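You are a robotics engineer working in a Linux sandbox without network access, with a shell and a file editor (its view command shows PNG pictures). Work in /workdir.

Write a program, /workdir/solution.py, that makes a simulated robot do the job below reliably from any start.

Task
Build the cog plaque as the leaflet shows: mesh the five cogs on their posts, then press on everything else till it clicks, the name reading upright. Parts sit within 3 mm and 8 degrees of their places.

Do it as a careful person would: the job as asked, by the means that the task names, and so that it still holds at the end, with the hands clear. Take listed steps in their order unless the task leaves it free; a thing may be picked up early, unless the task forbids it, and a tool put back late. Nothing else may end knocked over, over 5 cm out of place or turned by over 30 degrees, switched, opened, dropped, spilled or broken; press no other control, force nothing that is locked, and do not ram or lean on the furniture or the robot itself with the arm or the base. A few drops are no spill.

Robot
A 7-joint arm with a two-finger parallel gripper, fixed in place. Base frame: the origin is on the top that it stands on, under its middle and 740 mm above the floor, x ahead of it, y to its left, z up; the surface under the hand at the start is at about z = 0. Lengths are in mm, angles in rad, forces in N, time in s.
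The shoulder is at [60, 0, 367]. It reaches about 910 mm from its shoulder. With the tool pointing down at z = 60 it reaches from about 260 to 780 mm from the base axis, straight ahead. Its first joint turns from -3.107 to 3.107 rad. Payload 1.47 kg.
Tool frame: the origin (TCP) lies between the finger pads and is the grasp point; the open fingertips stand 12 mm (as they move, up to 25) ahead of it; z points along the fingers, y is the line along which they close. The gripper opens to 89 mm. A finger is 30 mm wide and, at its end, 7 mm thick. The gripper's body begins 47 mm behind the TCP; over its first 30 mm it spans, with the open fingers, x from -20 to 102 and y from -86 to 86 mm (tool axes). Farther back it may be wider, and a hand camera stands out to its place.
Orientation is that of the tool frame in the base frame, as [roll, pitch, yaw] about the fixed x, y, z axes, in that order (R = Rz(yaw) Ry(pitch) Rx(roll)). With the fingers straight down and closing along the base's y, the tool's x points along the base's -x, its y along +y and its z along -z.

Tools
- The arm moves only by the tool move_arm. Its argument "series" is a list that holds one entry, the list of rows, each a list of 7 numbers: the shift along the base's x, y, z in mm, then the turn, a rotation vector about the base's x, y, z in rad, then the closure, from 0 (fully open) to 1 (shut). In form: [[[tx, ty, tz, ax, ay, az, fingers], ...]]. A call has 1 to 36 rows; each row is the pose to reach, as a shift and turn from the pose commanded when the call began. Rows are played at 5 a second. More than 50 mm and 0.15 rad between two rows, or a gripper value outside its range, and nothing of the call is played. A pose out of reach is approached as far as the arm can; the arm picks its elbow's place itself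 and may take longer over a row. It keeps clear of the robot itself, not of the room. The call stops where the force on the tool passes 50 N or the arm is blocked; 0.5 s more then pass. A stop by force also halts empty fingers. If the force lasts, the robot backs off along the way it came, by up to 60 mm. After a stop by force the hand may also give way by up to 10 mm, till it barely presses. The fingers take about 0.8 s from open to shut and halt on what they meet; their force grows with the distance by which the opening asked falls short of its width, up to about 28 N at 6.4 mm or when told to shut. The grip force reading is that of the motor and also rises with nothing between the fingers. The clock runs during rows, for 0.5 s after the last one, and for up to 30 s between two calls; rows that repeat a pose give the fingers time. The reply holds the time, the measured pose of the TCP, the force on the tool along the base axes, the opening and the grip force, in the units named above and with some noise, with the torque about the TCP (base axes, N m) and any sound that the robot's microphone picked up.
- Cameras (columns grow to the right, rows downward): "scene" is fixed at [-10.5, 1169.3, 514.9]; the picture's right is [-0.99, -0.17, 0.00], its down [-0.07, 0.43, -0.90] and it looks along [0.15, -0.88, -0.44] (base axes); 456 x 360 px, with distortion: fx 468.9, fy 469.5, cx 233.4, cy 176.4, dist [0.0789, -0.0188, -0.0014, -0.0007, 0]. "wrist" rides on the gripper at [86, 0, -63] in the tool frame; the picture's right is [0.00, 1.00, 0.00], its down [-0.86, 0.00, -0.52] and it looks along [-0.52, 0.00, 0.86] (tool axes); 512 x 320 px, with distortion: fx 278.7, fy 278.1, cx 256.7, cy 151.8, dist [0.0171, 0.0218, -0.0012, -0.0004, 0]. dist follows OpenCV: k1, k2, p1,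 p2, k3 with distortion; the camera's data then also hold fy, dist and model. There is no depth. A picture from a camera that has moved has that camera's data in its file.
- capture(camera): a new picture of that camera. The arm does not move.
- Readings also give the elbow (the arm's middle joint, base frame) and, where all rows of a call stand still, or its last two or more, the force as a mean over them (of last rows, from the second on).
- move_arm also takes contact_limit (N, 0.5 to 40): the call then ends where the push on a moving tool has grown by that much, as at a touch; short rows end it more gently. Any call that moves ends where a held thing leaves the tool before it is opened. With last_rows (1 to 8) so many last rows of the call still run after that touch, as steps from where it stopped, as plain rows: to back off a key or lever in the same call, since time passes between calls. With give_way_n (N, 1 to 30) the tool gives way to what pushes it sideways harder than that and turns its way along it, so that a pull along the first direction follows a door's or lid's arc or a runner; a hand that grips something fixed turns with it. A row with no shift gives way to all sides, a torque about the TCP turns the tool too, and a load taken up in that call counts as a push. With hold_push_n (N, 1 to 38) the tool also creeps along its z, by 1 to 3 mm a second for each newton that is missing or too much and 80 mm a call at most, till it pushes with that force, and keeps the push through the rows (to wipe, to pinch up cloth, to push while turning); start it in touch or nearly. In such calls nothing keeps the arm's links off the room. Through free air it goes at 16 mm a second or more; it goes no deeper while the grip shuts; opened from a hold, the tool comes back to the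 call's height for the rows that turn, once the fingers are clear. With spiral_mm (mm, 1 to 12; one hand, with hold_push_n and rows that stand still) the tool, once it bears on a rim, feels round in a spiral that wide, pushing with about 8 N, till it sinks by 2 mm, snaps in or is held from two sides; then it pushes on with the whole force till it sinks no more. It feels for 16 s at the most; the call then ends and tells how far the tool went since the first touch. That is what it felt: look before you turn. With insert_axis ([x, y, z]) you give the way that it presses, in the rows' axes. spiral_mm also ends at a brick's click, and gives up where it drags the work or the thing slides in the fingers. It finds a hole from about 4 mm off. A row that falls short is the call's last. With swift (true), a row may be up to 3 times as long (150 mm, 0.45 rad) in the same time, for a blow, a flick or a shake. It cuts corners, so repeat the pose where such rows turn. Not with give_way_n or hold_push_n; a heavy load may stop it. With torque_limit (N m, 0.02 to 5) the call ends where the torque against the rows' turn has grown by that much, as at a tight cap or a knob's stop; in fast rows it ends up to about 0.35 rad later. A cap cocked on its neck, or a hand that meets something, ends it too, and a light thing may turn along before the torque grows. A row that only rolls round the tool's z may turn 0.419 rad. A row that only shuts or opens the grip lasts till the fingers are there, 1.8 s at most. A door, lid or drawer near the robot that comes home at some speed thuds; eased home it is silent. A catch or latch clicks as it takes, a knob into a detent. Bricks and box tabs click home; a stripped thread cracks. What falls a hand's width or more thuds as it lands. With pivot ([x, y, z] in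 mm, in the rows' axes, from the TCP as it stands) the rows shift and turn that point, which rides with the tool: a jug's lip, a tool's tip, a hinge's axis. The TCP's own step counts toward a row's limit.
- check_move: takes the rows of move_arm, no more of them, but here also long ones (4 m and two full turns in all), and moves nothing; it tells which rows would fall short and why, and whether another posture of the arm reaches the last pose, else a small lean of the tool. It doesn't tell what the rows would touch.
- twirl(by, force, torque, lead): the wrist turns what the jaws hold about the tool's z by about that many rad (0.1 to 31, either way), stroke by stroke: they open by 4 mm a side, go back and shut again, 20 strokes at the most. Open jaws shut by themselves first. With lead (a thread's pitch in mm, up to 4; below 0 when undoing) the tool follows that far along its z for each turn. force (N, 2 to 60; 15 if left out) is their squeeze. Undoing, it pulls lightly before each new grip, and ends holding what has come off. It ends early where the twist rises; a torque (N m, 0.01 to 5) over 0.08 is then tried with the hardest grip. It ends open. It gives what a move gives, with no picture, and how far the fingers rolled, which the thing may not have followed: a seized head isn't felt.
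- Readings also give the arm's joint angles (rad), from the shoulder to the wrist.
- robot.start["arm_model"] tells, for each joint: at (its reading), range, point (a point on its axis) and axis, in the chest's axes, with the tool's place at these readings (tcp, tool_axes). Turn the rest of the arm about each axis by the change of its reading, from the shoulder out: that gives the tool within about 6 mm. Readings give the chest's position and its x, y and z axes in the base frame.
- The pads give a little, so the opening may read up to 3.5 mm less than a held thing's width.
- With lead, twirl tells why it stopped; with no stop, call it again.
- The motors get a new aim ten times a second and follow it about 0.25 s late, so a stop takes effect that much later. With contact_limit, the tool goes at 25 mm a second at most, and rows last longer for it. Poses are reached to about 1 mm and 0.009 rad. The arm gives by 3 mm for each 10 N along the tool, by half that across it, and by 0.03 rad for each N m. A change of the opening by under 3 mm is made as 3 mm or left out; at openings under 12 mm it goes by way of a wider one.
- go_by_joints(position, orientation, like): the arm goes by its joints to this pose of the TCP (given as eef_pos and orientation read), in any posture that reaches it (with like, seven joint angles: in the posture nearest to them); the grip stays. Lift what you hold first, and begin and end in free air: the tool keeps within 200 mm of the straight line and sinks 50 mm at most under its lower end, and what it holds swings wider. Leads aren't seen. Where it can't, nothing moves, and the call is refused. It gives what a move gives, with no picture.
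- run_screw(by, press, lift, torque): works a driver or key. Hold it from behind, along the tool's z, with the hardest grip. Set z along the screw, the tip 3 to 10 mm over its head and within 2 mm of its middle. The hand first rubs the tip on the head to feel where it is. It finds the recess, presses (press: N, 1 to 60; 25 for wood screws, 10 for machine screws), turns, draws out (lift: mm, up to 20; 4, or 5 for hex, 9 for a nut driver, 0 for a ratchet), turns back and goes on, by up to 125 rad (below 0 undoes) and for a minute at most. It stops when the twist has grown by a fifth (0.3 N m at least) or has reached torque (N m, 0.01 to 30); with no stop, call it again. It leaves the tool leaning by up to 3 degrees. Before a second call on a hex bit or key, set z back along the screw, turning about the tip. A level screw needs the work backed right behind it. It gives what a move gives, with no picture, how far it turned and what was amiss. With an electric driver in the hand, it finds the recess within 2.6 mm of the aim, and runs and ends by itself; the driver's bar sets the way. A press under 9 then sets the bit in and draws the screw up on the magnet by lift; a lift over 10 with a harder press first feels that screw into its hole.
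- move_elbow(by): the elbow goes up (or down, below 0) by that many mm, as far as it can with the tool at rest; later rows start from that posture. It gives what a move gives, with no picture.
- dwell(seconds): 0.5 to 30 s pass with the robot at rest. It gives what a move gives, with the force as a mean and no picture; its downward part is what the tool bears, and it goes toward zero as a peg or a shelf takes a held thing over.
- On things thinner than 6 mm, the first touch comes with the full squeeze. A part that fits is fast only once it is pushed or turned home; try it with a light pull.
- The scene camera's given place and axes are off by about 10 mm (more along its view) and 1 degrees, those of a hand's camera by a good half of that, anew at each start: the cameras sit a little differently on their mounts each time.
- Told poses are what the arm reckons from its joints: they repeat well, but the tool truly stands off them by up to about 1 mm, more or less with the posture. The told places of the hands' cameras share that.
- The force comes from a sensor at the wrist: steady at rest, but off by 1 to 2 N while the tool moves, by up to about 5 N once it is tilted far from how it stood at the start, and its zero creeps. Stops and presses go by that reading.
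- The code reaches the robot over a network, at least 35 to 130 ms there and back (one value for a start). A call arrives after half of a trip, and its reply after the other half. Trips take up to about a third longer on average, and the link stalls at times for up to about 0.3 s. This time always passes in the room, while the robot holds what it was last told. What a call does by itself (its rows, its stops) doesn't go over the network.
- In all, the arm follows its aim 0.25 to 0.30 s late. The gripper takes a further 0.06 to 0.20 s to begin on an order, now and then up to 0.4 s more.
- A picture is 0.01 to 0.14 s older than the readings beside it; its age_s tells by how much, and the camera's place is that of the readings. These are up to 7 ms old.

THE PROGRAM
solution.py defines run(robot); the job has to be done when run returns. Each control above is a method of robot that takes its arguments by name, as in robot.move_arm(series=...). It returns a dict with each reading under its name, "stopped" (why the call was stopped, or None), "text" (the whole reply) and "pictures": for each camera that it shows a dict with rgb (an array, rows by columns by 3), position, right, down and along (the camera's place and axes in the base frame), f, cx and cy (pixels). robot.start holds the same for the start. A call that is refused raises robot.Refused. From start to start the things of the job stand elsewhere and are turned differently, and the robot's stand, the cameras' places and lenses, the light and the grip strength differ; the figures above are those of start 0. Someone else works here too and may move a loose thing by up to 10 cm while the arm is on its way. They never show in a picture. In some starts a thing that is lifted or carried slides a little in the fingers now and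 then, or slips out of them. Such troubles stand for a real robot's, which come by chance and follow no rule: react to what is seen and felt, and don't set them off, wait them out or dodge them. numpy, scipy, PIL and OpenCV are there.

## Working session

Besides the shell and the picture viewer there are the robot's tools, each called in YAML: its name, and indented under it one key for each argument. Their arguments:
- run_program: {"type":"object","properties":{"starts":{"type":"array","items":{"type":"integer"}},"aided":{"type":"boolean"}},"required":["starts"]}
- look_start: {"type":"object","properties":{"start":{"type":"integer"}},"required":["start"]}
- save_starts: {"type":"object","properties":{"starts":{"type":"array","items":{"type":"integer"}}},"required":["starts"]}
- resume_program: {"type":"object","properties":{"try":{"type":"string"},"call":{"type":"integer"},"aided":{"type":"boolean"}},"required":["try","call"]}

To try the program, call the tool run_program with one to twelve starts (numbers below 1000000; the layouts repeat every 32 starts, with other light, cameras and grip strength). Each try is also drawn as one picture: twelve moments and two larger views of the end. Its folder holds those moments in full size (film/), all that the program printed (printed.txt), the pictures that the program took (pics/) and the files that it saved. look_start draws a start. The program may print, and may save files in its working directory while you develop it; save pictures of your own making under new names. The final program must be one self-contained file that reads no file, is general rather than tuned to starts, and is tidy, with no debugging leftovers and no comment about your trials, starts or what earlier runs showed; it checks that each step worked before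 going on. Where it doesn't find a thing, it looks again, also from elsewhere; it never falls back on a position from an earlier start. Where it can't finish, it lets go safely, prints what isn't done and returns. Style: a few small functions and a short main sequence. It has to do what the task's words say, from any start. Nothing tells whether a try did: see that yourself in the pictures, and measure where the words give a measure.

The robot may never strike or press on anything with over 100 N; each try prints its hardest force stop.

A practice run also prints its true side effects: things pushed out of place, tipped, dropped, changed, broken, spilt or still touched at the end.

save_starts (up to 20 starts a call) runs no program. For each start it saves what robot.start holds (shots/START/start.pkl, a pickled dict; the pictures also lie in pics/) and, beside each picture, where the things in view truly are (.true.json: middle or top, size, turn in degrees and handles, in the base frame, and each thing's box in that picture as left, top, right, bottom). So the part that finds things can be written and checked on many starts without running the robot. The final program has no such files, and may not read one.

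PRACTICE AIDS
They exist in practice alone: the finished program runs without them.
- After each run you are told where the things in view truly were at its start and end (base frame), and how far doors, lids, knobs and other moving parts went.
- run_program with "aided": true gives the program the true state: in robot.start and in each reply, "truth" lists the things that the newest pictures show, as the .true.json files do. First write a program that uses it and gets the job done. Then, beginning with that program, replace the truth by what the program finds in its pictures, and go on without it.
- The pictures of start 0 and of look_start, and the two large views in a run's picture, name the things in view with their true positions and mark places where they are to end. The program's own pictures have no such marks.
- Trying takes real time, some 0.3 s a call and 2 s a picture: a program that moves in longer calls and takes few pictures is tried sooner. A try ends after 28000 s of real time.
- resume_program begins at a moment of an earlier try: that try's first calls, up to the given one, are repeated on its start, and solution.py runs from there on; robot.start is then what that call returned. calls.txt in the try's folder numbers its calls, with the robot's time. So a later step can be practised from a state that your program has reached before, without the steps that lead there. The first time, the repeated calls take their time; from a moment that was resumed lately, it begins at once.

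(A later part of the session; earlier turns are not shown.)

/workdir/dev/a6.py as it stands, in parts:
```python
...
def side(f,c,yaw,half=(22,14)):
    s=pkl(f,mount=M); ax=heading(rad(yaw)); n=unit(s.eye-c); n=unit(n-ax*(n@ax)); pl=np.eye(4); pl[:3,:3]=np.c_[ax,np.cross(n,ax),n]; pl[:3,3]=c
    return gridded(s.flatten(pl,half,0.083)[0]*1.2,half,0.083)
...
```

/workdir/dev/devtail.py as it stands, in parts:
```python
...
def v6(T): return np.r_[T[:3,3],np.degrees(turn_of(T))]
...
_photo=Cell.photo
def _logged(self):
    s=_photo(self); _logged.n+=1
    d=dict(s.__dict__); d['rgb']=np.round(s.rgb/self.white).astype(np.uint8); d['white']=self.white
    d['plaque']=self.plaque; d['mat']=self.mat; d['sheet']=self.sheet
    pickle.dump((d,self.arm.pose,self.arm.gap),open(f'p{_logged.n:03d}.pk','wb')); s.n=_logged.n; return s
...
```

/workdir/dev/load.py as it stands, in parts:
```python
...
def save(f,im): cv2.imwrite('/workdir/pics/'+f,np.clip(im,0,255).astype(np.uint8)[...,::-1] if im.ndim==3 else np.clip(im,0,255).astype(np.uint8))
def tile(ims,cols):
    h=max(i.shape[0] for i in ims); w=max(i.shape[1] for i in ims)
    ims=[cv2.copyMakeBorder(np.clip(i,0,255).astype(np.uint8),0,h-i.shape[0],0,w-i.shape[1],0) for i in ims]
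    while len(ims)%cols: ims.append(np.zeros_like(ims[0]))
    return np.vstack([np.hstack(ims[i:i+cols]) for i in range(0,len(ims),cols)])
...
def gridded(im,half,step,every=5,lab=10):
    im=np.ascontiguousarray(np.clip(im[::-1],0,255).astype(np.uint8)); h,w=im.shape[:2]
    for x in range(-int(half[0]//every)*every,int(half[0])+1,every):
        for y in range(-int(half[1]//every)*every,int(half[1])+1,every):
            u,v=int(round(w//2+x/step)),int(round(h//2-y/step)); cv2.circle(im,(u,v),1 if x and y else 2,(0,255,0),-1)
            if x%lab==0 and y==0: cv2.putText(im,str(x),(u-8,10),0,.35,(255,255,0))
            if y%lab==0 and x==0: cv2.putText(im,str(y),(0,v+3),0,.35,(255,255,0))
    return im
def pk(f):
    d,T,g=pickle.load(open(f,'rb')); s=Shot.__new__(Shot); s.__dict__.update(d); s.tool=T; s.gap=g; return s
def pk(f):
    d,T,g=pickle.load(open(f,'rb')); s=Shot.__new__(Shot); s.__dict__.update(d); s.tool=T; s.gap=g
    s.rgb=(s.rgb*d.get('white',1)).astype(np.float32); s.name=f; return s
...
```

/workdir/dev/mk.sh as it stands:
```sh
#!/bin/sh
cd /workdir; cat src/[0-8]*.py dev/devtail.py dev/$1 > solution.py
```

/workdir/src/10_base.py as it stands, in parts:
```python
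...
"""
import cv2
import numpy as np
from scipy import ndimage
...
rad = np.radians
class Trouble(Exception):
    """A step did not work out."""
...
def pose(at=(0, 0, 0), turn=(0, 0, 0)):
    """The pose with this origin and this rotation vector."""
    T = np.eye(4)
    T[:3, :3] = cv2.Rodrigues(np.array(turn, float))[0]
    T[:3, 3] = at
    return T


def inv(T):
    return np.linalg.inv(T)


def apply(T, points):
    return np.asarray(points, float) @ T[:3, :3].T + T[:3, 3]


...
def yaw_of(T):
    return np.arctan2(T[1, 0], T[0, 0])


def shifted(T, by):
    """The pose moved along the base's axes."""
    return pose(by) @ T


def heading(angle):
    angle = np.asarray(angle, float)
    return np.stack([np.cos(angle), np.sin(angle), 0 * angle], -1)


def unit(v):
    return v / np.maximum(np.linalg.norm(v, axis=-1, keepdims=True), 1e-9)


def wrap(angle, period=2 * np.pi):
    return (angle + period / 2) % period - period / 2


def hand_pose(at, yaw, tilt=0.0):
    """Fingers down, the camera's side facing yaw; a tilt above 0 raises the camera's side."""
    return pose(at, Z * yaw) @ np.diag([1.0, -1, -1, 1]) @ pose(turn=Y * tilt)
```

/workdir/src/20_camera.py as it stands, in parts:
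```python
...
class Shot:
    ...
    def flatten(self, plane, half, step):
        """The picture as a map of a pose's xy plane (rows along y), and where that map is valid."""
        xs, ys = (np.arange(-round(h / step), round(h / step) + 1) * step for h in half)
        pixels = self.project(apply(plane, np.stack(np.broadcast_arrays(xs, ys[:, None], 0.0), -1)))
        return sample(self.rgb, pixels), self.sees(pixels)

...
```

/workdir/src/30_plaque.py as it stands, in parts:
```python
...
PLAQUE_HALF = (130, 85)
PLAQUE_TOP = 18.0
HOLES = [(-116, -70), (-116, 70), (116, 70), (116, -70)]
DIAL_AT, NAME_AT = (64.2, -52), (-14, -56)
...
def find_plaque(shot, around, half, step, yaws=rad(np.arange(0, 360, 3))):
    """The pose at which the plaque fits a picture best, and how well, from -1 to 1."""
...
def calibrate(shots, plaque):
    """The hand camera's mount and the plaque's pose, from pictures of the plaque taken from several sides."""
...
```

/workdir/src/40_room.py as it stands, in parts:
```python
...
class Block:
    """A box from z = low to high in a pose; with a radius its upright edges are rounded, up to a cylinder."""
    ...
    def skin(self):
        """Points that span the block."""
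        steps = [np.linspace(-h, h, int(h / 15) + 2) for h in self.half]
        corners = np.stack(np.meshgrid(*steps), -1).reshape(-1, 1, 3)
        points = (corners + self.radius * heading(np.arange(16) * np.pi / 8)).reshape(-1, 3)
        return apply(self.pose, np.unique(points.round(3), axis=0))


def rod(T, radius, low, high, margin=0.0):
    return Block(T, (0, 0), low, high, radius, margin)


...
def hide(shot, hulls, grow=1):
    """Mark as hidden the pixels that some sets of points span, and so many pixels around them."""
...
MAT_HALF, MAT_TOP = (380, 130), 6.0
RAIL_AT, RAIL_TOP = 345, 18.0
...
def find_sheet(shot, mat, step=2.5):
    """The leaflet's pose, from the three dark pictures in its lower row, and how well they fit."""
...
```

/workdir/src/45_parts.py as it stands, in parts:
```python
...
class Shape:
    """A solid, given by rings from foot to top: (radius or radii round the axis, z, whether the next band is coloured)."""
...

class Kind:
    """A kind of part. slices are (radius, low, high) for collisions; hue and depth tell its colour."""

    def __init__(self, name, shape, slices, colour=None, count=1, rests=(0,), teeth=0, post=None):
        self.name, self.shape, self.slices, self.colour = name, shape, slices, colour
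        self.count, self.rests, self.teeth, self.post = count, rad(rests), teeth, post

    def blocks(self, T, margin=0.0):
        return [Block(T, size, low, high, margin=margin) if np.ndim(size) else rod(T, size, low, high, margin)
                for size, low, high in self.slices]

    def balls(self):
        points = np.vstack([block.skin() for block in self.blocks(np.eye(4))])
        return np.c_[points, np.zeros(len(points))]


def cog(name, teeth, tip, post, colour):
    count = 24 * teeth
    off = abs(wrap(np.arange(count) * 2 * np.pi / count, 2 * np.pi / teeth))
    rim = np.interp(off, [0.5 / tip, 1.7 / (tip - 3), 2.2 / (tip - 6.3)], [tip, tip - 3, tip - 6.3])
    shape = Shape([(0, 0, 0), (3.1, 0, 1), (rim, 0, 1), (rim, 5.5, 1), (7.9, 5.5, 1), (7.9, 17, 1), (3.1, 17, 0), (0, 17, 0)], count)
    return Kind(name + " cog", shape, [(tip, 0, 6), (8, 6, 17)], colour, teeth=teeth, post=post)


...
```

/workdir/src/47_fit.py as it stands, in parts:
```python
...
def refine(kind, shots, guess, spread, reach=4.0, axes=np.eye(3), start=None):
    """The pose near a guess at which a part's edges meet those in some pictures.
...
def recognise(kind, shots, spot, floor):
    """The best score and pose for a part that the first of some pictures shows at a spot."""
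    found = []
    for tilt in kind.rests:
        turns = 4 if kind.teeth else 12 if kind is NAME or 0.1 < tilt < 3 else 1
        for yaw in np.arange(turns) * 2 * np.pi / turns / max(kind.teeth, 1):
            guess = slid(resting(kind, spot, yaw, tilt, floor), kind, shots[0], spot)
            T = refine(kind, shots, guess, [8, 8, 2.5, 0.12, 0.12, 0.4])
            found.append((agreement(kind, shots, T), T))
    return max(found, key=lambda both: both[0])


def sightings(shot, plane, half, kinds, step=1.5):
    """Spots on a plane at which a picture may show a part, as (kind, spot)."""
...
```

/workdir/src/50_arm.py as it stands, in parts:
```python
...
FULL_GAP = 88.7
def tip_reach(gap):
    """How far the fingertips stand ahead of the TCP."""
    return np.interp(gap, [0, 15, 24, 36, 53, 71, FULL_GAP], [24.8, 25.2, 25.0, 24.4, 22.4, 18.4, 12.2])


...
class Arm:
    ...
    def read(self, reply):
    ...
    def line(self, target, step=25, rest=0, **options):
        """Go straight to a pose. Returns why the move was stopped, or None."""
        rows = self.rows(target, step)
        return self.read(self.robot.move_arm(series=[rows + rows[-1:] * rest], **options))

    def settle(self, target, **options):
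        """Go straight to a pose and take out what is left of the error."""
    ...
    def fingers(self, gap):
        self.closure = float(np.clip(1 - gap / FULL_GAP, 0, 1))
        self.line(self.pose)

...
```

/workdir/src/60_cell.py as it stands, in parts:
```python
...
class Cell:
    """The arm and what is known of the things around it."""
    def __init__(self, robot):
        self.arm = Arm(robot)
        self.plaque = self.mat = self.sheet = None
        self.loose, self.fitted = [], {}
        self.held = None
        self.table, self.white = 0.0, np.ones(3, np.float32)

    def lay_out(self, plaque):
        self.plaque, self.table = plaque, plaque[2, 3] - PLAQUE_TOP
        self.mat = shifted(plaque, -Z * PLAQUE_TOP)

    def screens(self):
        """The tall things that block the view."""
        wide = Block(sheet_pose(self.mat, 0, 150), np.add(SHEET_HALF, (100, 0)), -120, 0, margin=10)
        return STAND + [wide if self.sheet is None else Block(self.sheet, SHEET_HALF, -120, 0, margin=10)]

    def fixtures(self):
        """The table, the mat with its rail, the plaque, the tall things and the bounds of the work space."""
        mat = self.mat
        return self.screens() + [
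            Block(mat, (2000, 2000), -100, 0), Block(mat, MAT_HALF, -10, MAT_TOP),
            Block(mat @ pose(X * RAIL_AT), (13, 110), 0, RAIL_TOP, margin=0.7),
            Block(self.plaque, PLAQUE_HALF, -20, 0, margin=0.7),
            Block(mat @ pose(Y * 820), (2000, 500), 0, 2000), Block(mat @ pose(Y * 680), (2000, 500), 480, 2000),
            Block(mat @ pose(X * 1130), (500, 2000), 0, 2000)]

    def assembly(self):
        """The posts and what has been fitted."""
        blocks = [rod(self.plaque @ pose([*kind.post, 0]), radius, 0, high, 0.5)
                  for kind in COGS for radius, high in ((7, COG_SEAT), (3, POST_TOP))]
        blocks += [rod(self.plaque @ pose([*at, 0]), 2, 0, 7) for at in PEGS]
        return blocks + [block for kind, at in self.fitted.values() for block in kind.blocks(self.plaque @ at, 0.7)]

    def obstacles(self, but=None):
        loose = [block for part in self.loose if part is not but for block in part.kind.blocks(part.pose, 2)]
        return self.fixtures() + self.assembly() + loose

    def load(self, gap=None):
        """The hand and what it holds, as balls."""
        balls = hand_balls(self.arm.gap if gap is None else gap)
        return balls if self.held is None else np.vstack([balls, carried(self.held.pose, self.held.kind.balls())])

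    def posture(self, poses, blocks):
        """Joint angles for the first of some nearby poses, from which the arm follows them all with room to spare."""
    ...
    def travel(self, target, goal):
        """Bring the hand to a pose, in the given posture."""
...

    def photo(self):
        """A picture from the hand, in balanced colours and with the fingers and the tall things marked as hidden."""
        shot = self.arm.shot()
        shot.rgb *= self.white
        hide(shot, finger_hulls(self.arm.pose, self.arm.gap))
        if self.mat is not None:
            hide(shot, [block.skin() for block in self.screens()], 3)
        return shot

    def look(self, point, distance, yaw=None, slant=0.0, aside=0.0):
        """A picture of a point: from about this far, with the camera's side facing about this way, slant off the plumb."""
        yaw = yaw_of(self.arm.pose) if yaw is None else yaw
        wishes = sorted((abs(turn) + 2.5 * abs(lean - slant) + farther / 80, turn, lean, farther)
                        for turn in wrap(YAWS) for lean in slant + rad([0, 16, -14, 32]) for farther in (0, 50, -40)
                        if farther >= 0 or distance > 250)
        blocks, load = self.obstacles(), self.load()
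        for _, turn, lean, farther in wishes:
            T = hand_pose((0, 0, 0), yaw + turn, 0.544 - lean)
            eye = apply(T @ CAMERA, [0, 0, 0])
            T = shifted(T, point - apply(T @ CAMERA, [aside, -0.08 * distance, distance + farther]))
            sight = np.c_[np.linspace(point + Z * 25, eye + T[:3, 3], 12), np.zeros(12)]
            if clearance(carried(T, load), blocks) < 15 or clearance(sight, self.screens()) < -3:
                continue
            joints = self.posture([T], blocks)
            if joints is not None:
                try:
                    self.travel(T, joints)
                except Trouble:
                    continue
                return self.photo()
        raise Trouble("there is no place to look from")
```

```bash
cd /workdir; python - <<'E'
s=open('src/45_parts.py').read()
i=s.index('class Kind'); j=s.index('def cog(')
s=s[:i]+'''@dataclass(eq=False)
class Kind:
    """A kind of part."""
    name: str
    shape: Shape
    colour: tuple
    least: float            # the agreement with a picture from which it counts as seen
    slices: list            # its bulk, as (radius or half sides, from z, to z)
    band: tuple             # where the pads hold it: (width, from z, to z)
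    free: float             # how much of its foot the fingers must leave free
    rests: tuple = (0,)     # the tilts at which it can lie, in degrees
    count: int = 1
    teeth: int = 0
    post: tuple = None

    def blocks(self, T, margin=0.0):
        peg = [rod(T @ pose(X * CRANK), 2.5, 5, CRANK_TOP, margin)] if self is BRASS else []
        return peg + [Block(T, size, low, high, margin=margin) if np.ndim(size) else rod(T, size, low, high, margin)
                      for size, low, high in self.slices]

    def balls(self):
        points = np.vstack([block.skin() for block in self.blocks(np.eye(4))])
        return np.c_[points, np.zeros(len(points))]


@dataclass(eq=False)
class Part:
    kind: Kind
    pose: np.ndarray

    @property
    def middle(self):
        return apply(self.pose, self.kind.shape.middle)

    def covers(self, point, margin):
        return min(block.distance(point) for block in self.kind.blocks(self.pose)) < margin


def cog(name, teeth, tip, post, colour, least=0.33):
    count = 24 * teeth
    off = abs(wrap(np.arange(count) * 2 * np.pi / count, 2 * np.pi / teeth))
    rim = np.interp(off, [0.5 / tip, 1.7 / (tip - 3), 2.2 / (tip - 6.3)], [tip, tip - 3, tip - 6.3])
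    shape = Shape([(0, 0, 0), (3.1, 0, 1), (rim, 0, 1), (rim, 5.5, 1), (7.9, 5.5, 1), (7.9, 17, 1), (3.1, 17, 0), (0, 17, 0)], count)
    return Kind(name + " cog", shape, colour, least, [(tip, 0, 6), (8, 6, 17)], (16, 7, 17), 7.5, teeth=teeth, post=post)


def oblong(x, y, count=160):
    return 1 / abs(heading(np.arange(count) * 2 * np.pi / count)[:, :2] / (x, y)).max(1)


# Colours: hue and its tolerance in degrees, and the least and the greatest depth of colour.
GOLD, COPPER, TEAL, GREY = (-71, 16, 0.55, 9), (-39, 15, 0.33, 9), (181, 30, 0.35, 9), None
PINK, RED, PURPLE = (3, 22, 0.24, 0.75), (1, 16, 0.6, 9), (55, 30, 0.16, 9)
BRASS = cog("brass", 22, 35.5, (-67.5, 8.5), GOLD)
COGS = [BRASS, cog("steel", 10, 17.5, (-24.6, 33), GREY), cog("copper", 17, 28, (6.8, 5), COPPER),
        cog("teal", 12, 20.5, (42.3, 31.8), TEAL), cog("iron", 15, 25, (77.6, 9.3), GREY, 0.25)]
KNOB = Kind("crank knob", Shape([(0, 0, 0), (3, 0, 1), (6, 0, 1), (6, 8, 1), (4.6, 12.5, 1), (4.6, 20, 1), (6.6, 26, 1),
                                 (6.6, 33.5, 1), (5, 36, 1), (0, 36, 1)]),
            RED, 0.45, [(6.5, 0, 36)], (13, 26, 34), 16, rests=(90, 0))
CAP = Kind("rose cap", Shape([(0, 0, 0), (3.5, 0, 1), (9.3, 0, 1), (9.3, 9, 1), (8, 9.3, 1), (8, 11.5, 1), (10.8, 13.5, 1),
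                              (9.3, 16, 1), (5.5, 18.3, 1), (0, 19, 1)]),
           PINK, 0.42, [(9.5, 0, 12), (11.5, 12, 19)], (23, 10, 18), 4, rests=(0, 84, 180), count=5)
PIN = Kind("pearl pin", Shape([(0, 0, 1), (2.3, 0, 1), (2.3, 8, 1), (7.5, 8, 1), (7.5, 17.5, 1), (7.2, 17.5, 0), (6.5, 20.3, 0),
                               (4.8, 22.4, 0), (2.5, 23.6, 0), (0, 24, 0)]),
           GOLD, 0.33, [(2.3, 0, 8), (7.5, 8, 24)], (15, 8, 17.5), 7, rests=(91, 121, 0), count=4)
DIAL = Kind("dial", Shape([(0, 0, 0), (2.5, 0, 1), (17, 0, 1), (17, 10, 1), (15, 10, 0), (0, 10, 0)]),
            GOLD, 0.36, [(17, 0, 10)], (34, 2, 10), 2.5)
NAME = Kind("name plate", Shape([(0, 0, 1), (oblong(28, 12), 0, 1), (oblong(28, 12), 10, 1), (oblong(26.3, 10.4), 10, 0),
                                 (oblong(24.9, 9), 10, 1), (0, 10, 1)], 160),
            PURPLE, 0.3, [((28, 12), 0, 10)], (24, 2, 10), 2.5)
KINDS = [KNOB, CAP, NAME] + [COGS[k] for k in (3, 2, 0)] + [DIAL, PIN, COGS[4], COGS[1]]
COG_SEAT, POST_TOP, CRANK, CRANK_TOP = 6.0, 31.0, 24.2, 13.0
PEGS = [DIAL_AT, (-32, -56), (4, -56)]
'''
open('src/45_parts.py','w').write(s)
s=open('src/10_base.py').read()
s=s.replace('import cv2\n','from dataclasses import dataclass\n\nimport cv2\n',1)
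open('src/10_base.py','w').write(s)
s=open('src/47_fit.py').read()
s=s.replace("for tilt in kind.rests:","for tilt in rad(kind.rests):")
open('src/47_fit.py','w').write(s)
s=open('src/60_cell.py').read()
i=s.index('    def fixtures('); j=s.index('    def assembly(')
s=s[:i]+'''    def floor(self):
        """The table, the mat with its rail, and the plaque."""
        return [Block(self.mat, (2000, 2000), -100, 0), Block(self.mat, MAT_HALF, -10, MAT_TOP),
                Block(self.mat @ pose(X * RAIL_AT), (13, 110), 0, RAIL_TOP), Block(self.plaque, PLAQUE_HALF, -20, 0)]

    def walls(self):
        """The tall things and the bounds of the work space."""
        return self.screens() + [Block(self.mat @ pose(Y * 820), (2000, 500), 0, 2000),
                                 Block(self.mat @ pose(Y * 680), (2000, 500), 480, 2000),
                                 Block(self.mat @ pose(X * 1130), (500, 2000), 0, 2000)]

'''+s[j:]
s=s.replace("return self.fixtures() + self.assembly() + loose","return self.floor() + self.walls() + self.assembly() + loose")
s=s.replace("[block for kind, at in self.fitted.values() for block in kind.blocks(self.plaque @ at, 0.7)]","[block for part in self.fitted for block in part.kind.blocks(self.plaque @ part.pose, 0.7)]")
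s=s.replace("self.loose, self.fitted = [], {}","self.loose, self.fitted = [], []")
s=s.replace("        self.table, self.white = 0.0, np.ones(3, np.float32)","        self.white = np.ones(3, np.float32)")
s=s.replace('''        self.plaque, self.table = plaque, plaque[2, 3] - PLAQUE_TOP
        self.mat = shifted(plaque, -Z * PLAQUE_TOP)''','''        self.plaque, self.mat = plaque, shifted(plaque, -Z * PLAQUE_TOP)''')
s=s.replace('''        if self.mat is not None:
            hide(shot, [block.skin() for block in self.screens()], 3)
''','''        if masked:
            hide(shot, [block.skin() for block in self.screens()], 3)
''').replace("def photo(self):","def photo(self, masked=True):").replace("def look(self, point, distance, yaw=None, slant=0.0, aside=0.0):","def look(self, point, distance, yaw=None, slant=0.0, aside=0.0, masked=True):").replace("return self.photo()","return self.photo(masked)")
open('src/60_cell.py','w').write(s)
s=open('dev/devtail.py').read()
s=s.replace("def _logged(self):\n    s=_photo(self);","def _logged(self,*a):\n    s=_photo(self,*a);")
open('dev/devtail.py','w').write(s)
E
cat > src/70_find.py <<'E'

# ---------------------------------------------------------------- finding things

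SPOTS = [(-30, -170), (-250, -170), (-330, -30), (-260, 90), (40, 90), (250, 100), (400, 100), (380, -40), (220, -60)]


def facing_away(plaque):
    """The plaque's outline fits both ways round; the robot stands on the reader's side."""
    return plaque @ pose(turn=Z * np.pi * (inv(plaque)[1, 3] > 0))


def get_bearings(cell):
    """Find the plaque, calibrate the hand's camera on it, and find the leaflet."""
    arm = cell.arm
    cell.lay_out(facing_away(find_plaque(arm.shot("scene"), (150, 0, PLAQUE_TOP), 750, 5)[0]))
    arm.fingers(14)
    shot = cell.look(apply(cell.plaque, [0, -40, 0]), 350, yaw_of(cell.plaque) + np.pi / 2)
    plaque, score = find_plaque(shot, cell.plaque[:3, 3], 330, 2.5)
    if score < 0.5:
        raise Trouble("the plaque is not found")
    cell.lay_out(facing_away(plaque))
    ahead = yaw_of(cell.plaque) + np.pi / 2
    arm.fingers(FULL_GAP)
    shots = [cell.look(plaque[:3, 3], distance, ahead + rad(turn), rad(slant), aside)
             for distance, turn, slant, aside in ((230, 0, 0, 75), (230, 0, 0, -75), (200, 0, 31, 0),
                                                  (220, 90, 25, 0), (220, -90, 25, 0), (210, -160, 31, 0))]
    arm.mount, plaque = calibrate(shots, cell.plaque)
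    cell.lay_out(plaque)
    paper = np.vstack([shot.flatten(plaque @ pose([-70, -45, 0]), (18, 20), 2)[0].reshape(-1, 3) for shot in shots])
    cell.white = (PAPER / np.median(paper / paper[:, 1:2], axis=0)).astype(np.float32)
    for x, turn in ((0, -160), (60, -120), (-60, 0)):
        shot = cell.look(apply(cell.mat, [x, 145, 20]), 400, ahead + rad(turn), rad(25), masked=False)
        sheet, score = find_sheet(shot, cell.mat)
        if score > 0.62:
            cell.sheet = sheet
            break


def search(cell, shot, kinds, around, half):
    """The parts that a picture shows near a point, other than the known ones, as (score, part)."""
    plane = pose([around[0], around[1], cell.mat[2, 3] + 13])
    found = []
    for kind, spot in sightings(shot, plane, (half, half), kinds):
        known = [part for part in cell.loose + [part for _, part in found] if part.kind is not kind]
        if not any(part.covers(spot, 2) for part in known):
            score, T = recognise(kind, [shot], spot, cell.floor())
            part = Part(kind, T)
            if score > kind.least and not any(other.covers(part.middle, 4) for other in known):
                found.append((score, part))
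    return found


def missing(cell):
    have = [part.kind for part in cell.loose + cell.fitted]
    return [kind for kind in KINDS if have.count(kind) < kind.count]


def take_in(cell, shots, scores):
    """Add the parts that some pictures show to the loose ones, keeping the best sighting of each."""
    for shot in shots:
        hide(shot, [block.skin() for block in cell.assembly()], 2)
    for kind in KINDS:
        found = [(scores.get(part, 9), part) for part in cell.loose if part.kind is kind]
        wanted = kind.count - sum(part.kind is kind for part in cell.fitted)
        for shot in shots if wanted else []:
            ahead = shot.pose[:3, 2]
            found += search(cell, shot, [kind], shot.eye - ahead * shot.eye[2] / ahead[2], 300)
        best = []
        for score, part in sorted(found, key=lambda both: -both[0]):
            if len(best) < wanted and not any(other.covers(part.middle, 6) for other in best):
                best.append(part)
                scores[part] = score
        cell.loose = [part for part in cell.loose if part.kind is not kind] + best


def survey(cell):
    """Look over the whole work place for the loose parts."""
    cell.arm.fingers(14)
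    shots = [cell.look(apply(cell.mat, [x, y, 10]), 320) for x, y in SPOTS]
    cell.loose = []
    take_in(cell, shots, {})
E
sed -i 's/^HOLES = /PAPER = np.array([1.03, 1, 0.84])\nHOLES = /' src/30_plaque.py
cat > dev/e6.py <<'E'
def loc(cell,T): return v6(inv(cell.mat)@T)
def run(robot):
    cell=Cell(robot); arm=cell.arm
    get_bearings(cell); print('bearings',arm.reply['t'],v6(arm.mount),v6(cell.plaque),None if cell.sheet is None else loc(cell,cell.sheet))
    survey(cell); print('survey',arm.reply['t'],[k.name for k in missing(cell)])
    for p in cell.loose: print(p.kind.name,p.middle,round(np.degrees(np.arccos(p.pose[2,2]))))
    pickle.dump((arm.mount,cell.plaque,cell.sheet,cell.white,[(p.kind.name,p.pose) for p in cell.loose]),open('state.pk','wb'))
    # probe the finger's profile at the plaque's left edge
    arm.fingers(24)
    yaw=yaw_of(cell.plaque)+np.pi/2
    def at(x,y,z,yaw=yaw): return hand_pose(apply(cell.plaque,[x,y,z+tip_reach(24)]),yaw)
    T=at(-149,-50,30); cell.travel(T,cell.posture([T],cell.obstacles()))
    for d in (-4,-1,1,2,3,4,5,7):
        x=-130-12-7-d
        arm.settle(at(x,-50,3)); st=arm.line(at(x,-50,-14),step=2,contact_limit=2.5)
        print('gap',d,'tip',apply(inv(cell.plaque),apply(arm.pose,[0,0,tip_reach(24)])),arm.force,st,arm.gap)
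        arm.line(shifted(arm.pose,Z*15))
    arm.line(shifted(arm.pose,Z*60))
    # look at the brass cog's peg and the pegs from low down
    b=[p for p in cell.loose if p.kind is BRASS][0]
    arm.fingers(60)
    for yw,sl in ((0,0),(1.5,55),(-1.5,55),(2.6,55)):
        try: print('brass',cell.look(b.middle,130,yaw+yw,rad(sl)).n)
        except Trouble as e: print(e)
    for pt,yw in (([-14,-56,0],1.5),([64,-52,0],-1.5),([-116,-70,0],1.5)):
        try: print('pegs',cell.look(apply(cell.plaque,pt),135,yaw+yw,rad(55)).n)
        except Trouble as e: print(e)
E
sh dev/mk.sh e6.py
```

```text
(no output)
```

run_program:
  starts: [0]

```text
start 0: the program ran to its end; ended at 169 s after 102 calls; force stops 0; side effects: none; picture: runs/010_start0/film.png
truly, at the start (base frame, mm): brass cog middle [349.0, 475.0, 15.0], turned -90.0 degrees; steel cog middle [274.0, 560.0, 15.0], turned -67.0 degrees; copper cog middle [334.0, 631.0, 15.0], turned 71.0 degrees; teal cog middle [257.0, 465.0, 15.0], turned -21.0 degrees; iron cog middle [232.0, 640.0, 15.0], turned 32.0 degrees; pink rose cap middle [165.0, 297.0, 15.0], turned -69.0 degrees; pink rose cap middle [404.0, 184.0, 15.0], turned 96.0 degrees; pink rose cap middle [120.0, 519.0, 9.0], turned -38.0 degrees; pink rose cap middle [430.0, 35.0, 10.0], turned -68.0 degrees; pink rose cap middle [85.0, 394.0, 9.0], turned 113.0 degrees; pearl pin middle [236.0, -136.0, 7.0], turned 9.0 degrees; pearl pin middle [288.0, 27.0, 13.0], turned -113.0 degrees; pearl pin middle [446.0, -165.0, 8.0], turned 96.0 degrees; pearl pin middle [404.0, -123.0, 7.0], turned -142.0 degrees; crank knob middle [342.0, 28.0, 12.0], turned -56.0 degrees; clock dial middle [315.0, 114.0, 11.0], turned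 0.0 degrees
truly, at the end (base frame, mm): brass cog middle [349.0, 475.0, 15.0], turned -90.0 degrees; steel cog middle [274.0, 560.0, 15.0], turned -67.0 degrees; copper cog middle [334.0, 631.0, 15.0], turned 71.0 degrees; teal cog middle [257.0, 465.0, 15.0], turned -21.0 degrees; iron cog middle [232.0, 640.0, 15.0], turned 32.0 degrees; pink rose cap middle [165.0, 297.0, 15.0], turned -69.0 degrees; pink rose cap middle [404.0, 184.0, 15.0], turned 96.0 degrees; pink rose cap middle [120.0, 519.0, 9.0], turned -38.0 degrees; pink rose cap middle [430.0, 35.0, 10.0], turned -68.0 degrees; pink rose cap middle [85.0, 394.0, 9.0], turned 113.0 degrees; pearl pin middle [236.0, -136.0, 7.0], turned 9.0 degrees; pearl pin middle [291.0, 25.0, 14.0], turned -25.0 degrees; name plate middle [219.0, 75.0, 11.0], turned -90.0 degrees; slate plaque middle [279.0, 275.0, 27.0], turned -90.0 degrees; cog project board middle [279.0, 275.0, 9.0], turned -90.0 degrees; cog plaque leaflet middle [529.0, 275.0, 133.0], turned -90.0 degrees
bearings 36.1 [ 0.62 -5.97 -3.06  0.44 -0.06 -0.77] [279.9  275.24  19.7    0.     0.   -89.91] [ -2.5  222.64 132.76  63.     0.    -0.  ]
survey 59.1 []
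crank knob [343.51  27.29  12.14] 87
rose cap [166.   297.21  19.33] 1
rose cap [121.36 519.46   9.31] 7
rose cap [ 85.86 393.75   9.23] 9
rose cap [403.87 184.09  18.58] 6
rose cap [433.68  33.33   6.98] 77
name plate [223.2   74.86   9.64] 19
teal cog [256.93 465.57  17.14] 1
copper cog [334.46 630.22  16.74] 1
brass cog [349.27 475.23  14.64] 1
dial [316.1  113.69  12.34] 14
pearl pin [ 237.63 -135.4     7.08] 88
pearl pin [ 402.91 -123.22    7.53] 83
pearl pin [ 446.73 -165.36    5.88] 84
pearl pin [289.6   27.83  16.47] 139
iron cog [232.53 639.72  14.97] 1
steel cog [274.27 560.21  15.02] 4
gap -4 tip [-144.02  -49.77   -0.2 ] [ 0.1 -0.2  0.9] stopped in row 3: the force on the tool changed by as much as was asked; the commanded pose now lies on the row's line, as far along as the tool got 24.5
gap -1 tip [-148.65  -49.66   -0.5 ] [ 0.1 -0.3  0.5] stopped in row 4: the force on the tool changed by as much as was asked; the commanded pose now lies on the row's line, as far along as the tool got 24.5
gap 1 tip [-150.2   -49.56   -8.  ] [ 0.2 -0.1  0.7] stopped in row 8: the force on the tool changed by as much as was asked; the commanded pose now lies on the row's line, as far along as the tool got 23.9
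gap 2 tip [-150.7   -50.36   -7.9 ] [0.2 0.3 0.3] stopped in row 8: the force on the tool changed by as much as was asked; the commanded pose now lies on the row's line, as far along as the tool got 24.5
gap 3 tip [-151.75  -49.56   -8.  ] [0.4 0.2 0.7] stopped in row 8: the force on the tool changed by as much as was asked; the commanded pose now lies on the row's line, as far along as the tool got 23.9
gap 4 tip [-153.6   -49.75   -8.2 ] [0.5 0.5 0.3] stopped in row 8: the force on the tool changed by as much as was asked; the commanded pose now lies on the row's line, as far along as the tool got 23.9
gap 5 tip [-154.45  -49.45   -8.  ] [ 0.5 -0.1  0.8] stopped in row 9: the force on the tool changed by as much as was asked; the commanded pose now lies on the row's line, as far along as the tool got 24.5
gap 7 tip [-156.58  -49.8   -13.7 ] [-0.1  0.   0.2] None 24.5
brass 18
brass 19
brass 20
brass 21
pegs 22
pegs 23
pegs 24
```

```bash
cd /workdir; sed -i 's/^PLAQUE_TOP = 18.0/PLAQUE_TOP = 20.0/' src/30_plaque.py; cat >> dev/load.py <<'E'
def facing(s,c,half,step,every=2):
    d=unit(s.eye-c); x=unit(np.cross(Z,d)); T=np.eye(4); T[:3,:3]=np.c_[x,np.cross(d,x),d]; T[:3,3]=c
    print('elev',np.degrees(np.arcsin(d[2])),'cos',np.hypot(*d[:2])); return gridded(s.flatten(T,half,step)[0],half,step,every,10)
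def upright(s,c,half,step,every=2):
    d=unit((s.eye-c)*[1,1,0]); x=unit(np.cross(Z,d)); T=np.eye(4); T[:3,:3]=np.c_[x,Z,d]; T[:3,3]=c
    return gridded(s.flatten(T,half,step)[0],half,step,every,10)
E
cat > dev/b8.py <<'E'
exec(open('/workdir/dev/load.py').read())
R='runs/010_start0/'
mount,P,sh,wh,parts=pickle.load(open(R+'state.pk','rb'))
S={n:pk(R+f'p{n:03d}.pk') for n in range(18,25)}
B=refine(BRASS,[S[n] for n in range(18,22)],pose([349.5,475,6],Z*-np.pi/2),[3,3,3,.05,.05,.1],2); print(v6(B))
ims=[upright(S[n],apply(B,[24.2,0,0]),(16,20),.1) for n in (19,20,21)]
ims.append(gridded(S[18].flatten(B@pose([24,0,6]),(16,20),.1)[0],(16,20),.1,2,10))
ims+=[upright(S[22],apply(P,[4,-56,0]),(16,20),.1),upright(S[23],apply(P,[64.2,-52,0]),(16,20),.1),gridded(S[24].flatten(P@pose([-116,-70,0]),(16,20),.1)[0]*2,(16,20),.1,2,10),upright(S[22],apply(P,[6.8,5,14]),(16,20),.1)]
save('m.png',tile(ims,4))
E
python dev/b8.py
```

```text
[349.49 475.18   4.92   0.08   0.03 -89.88]
```

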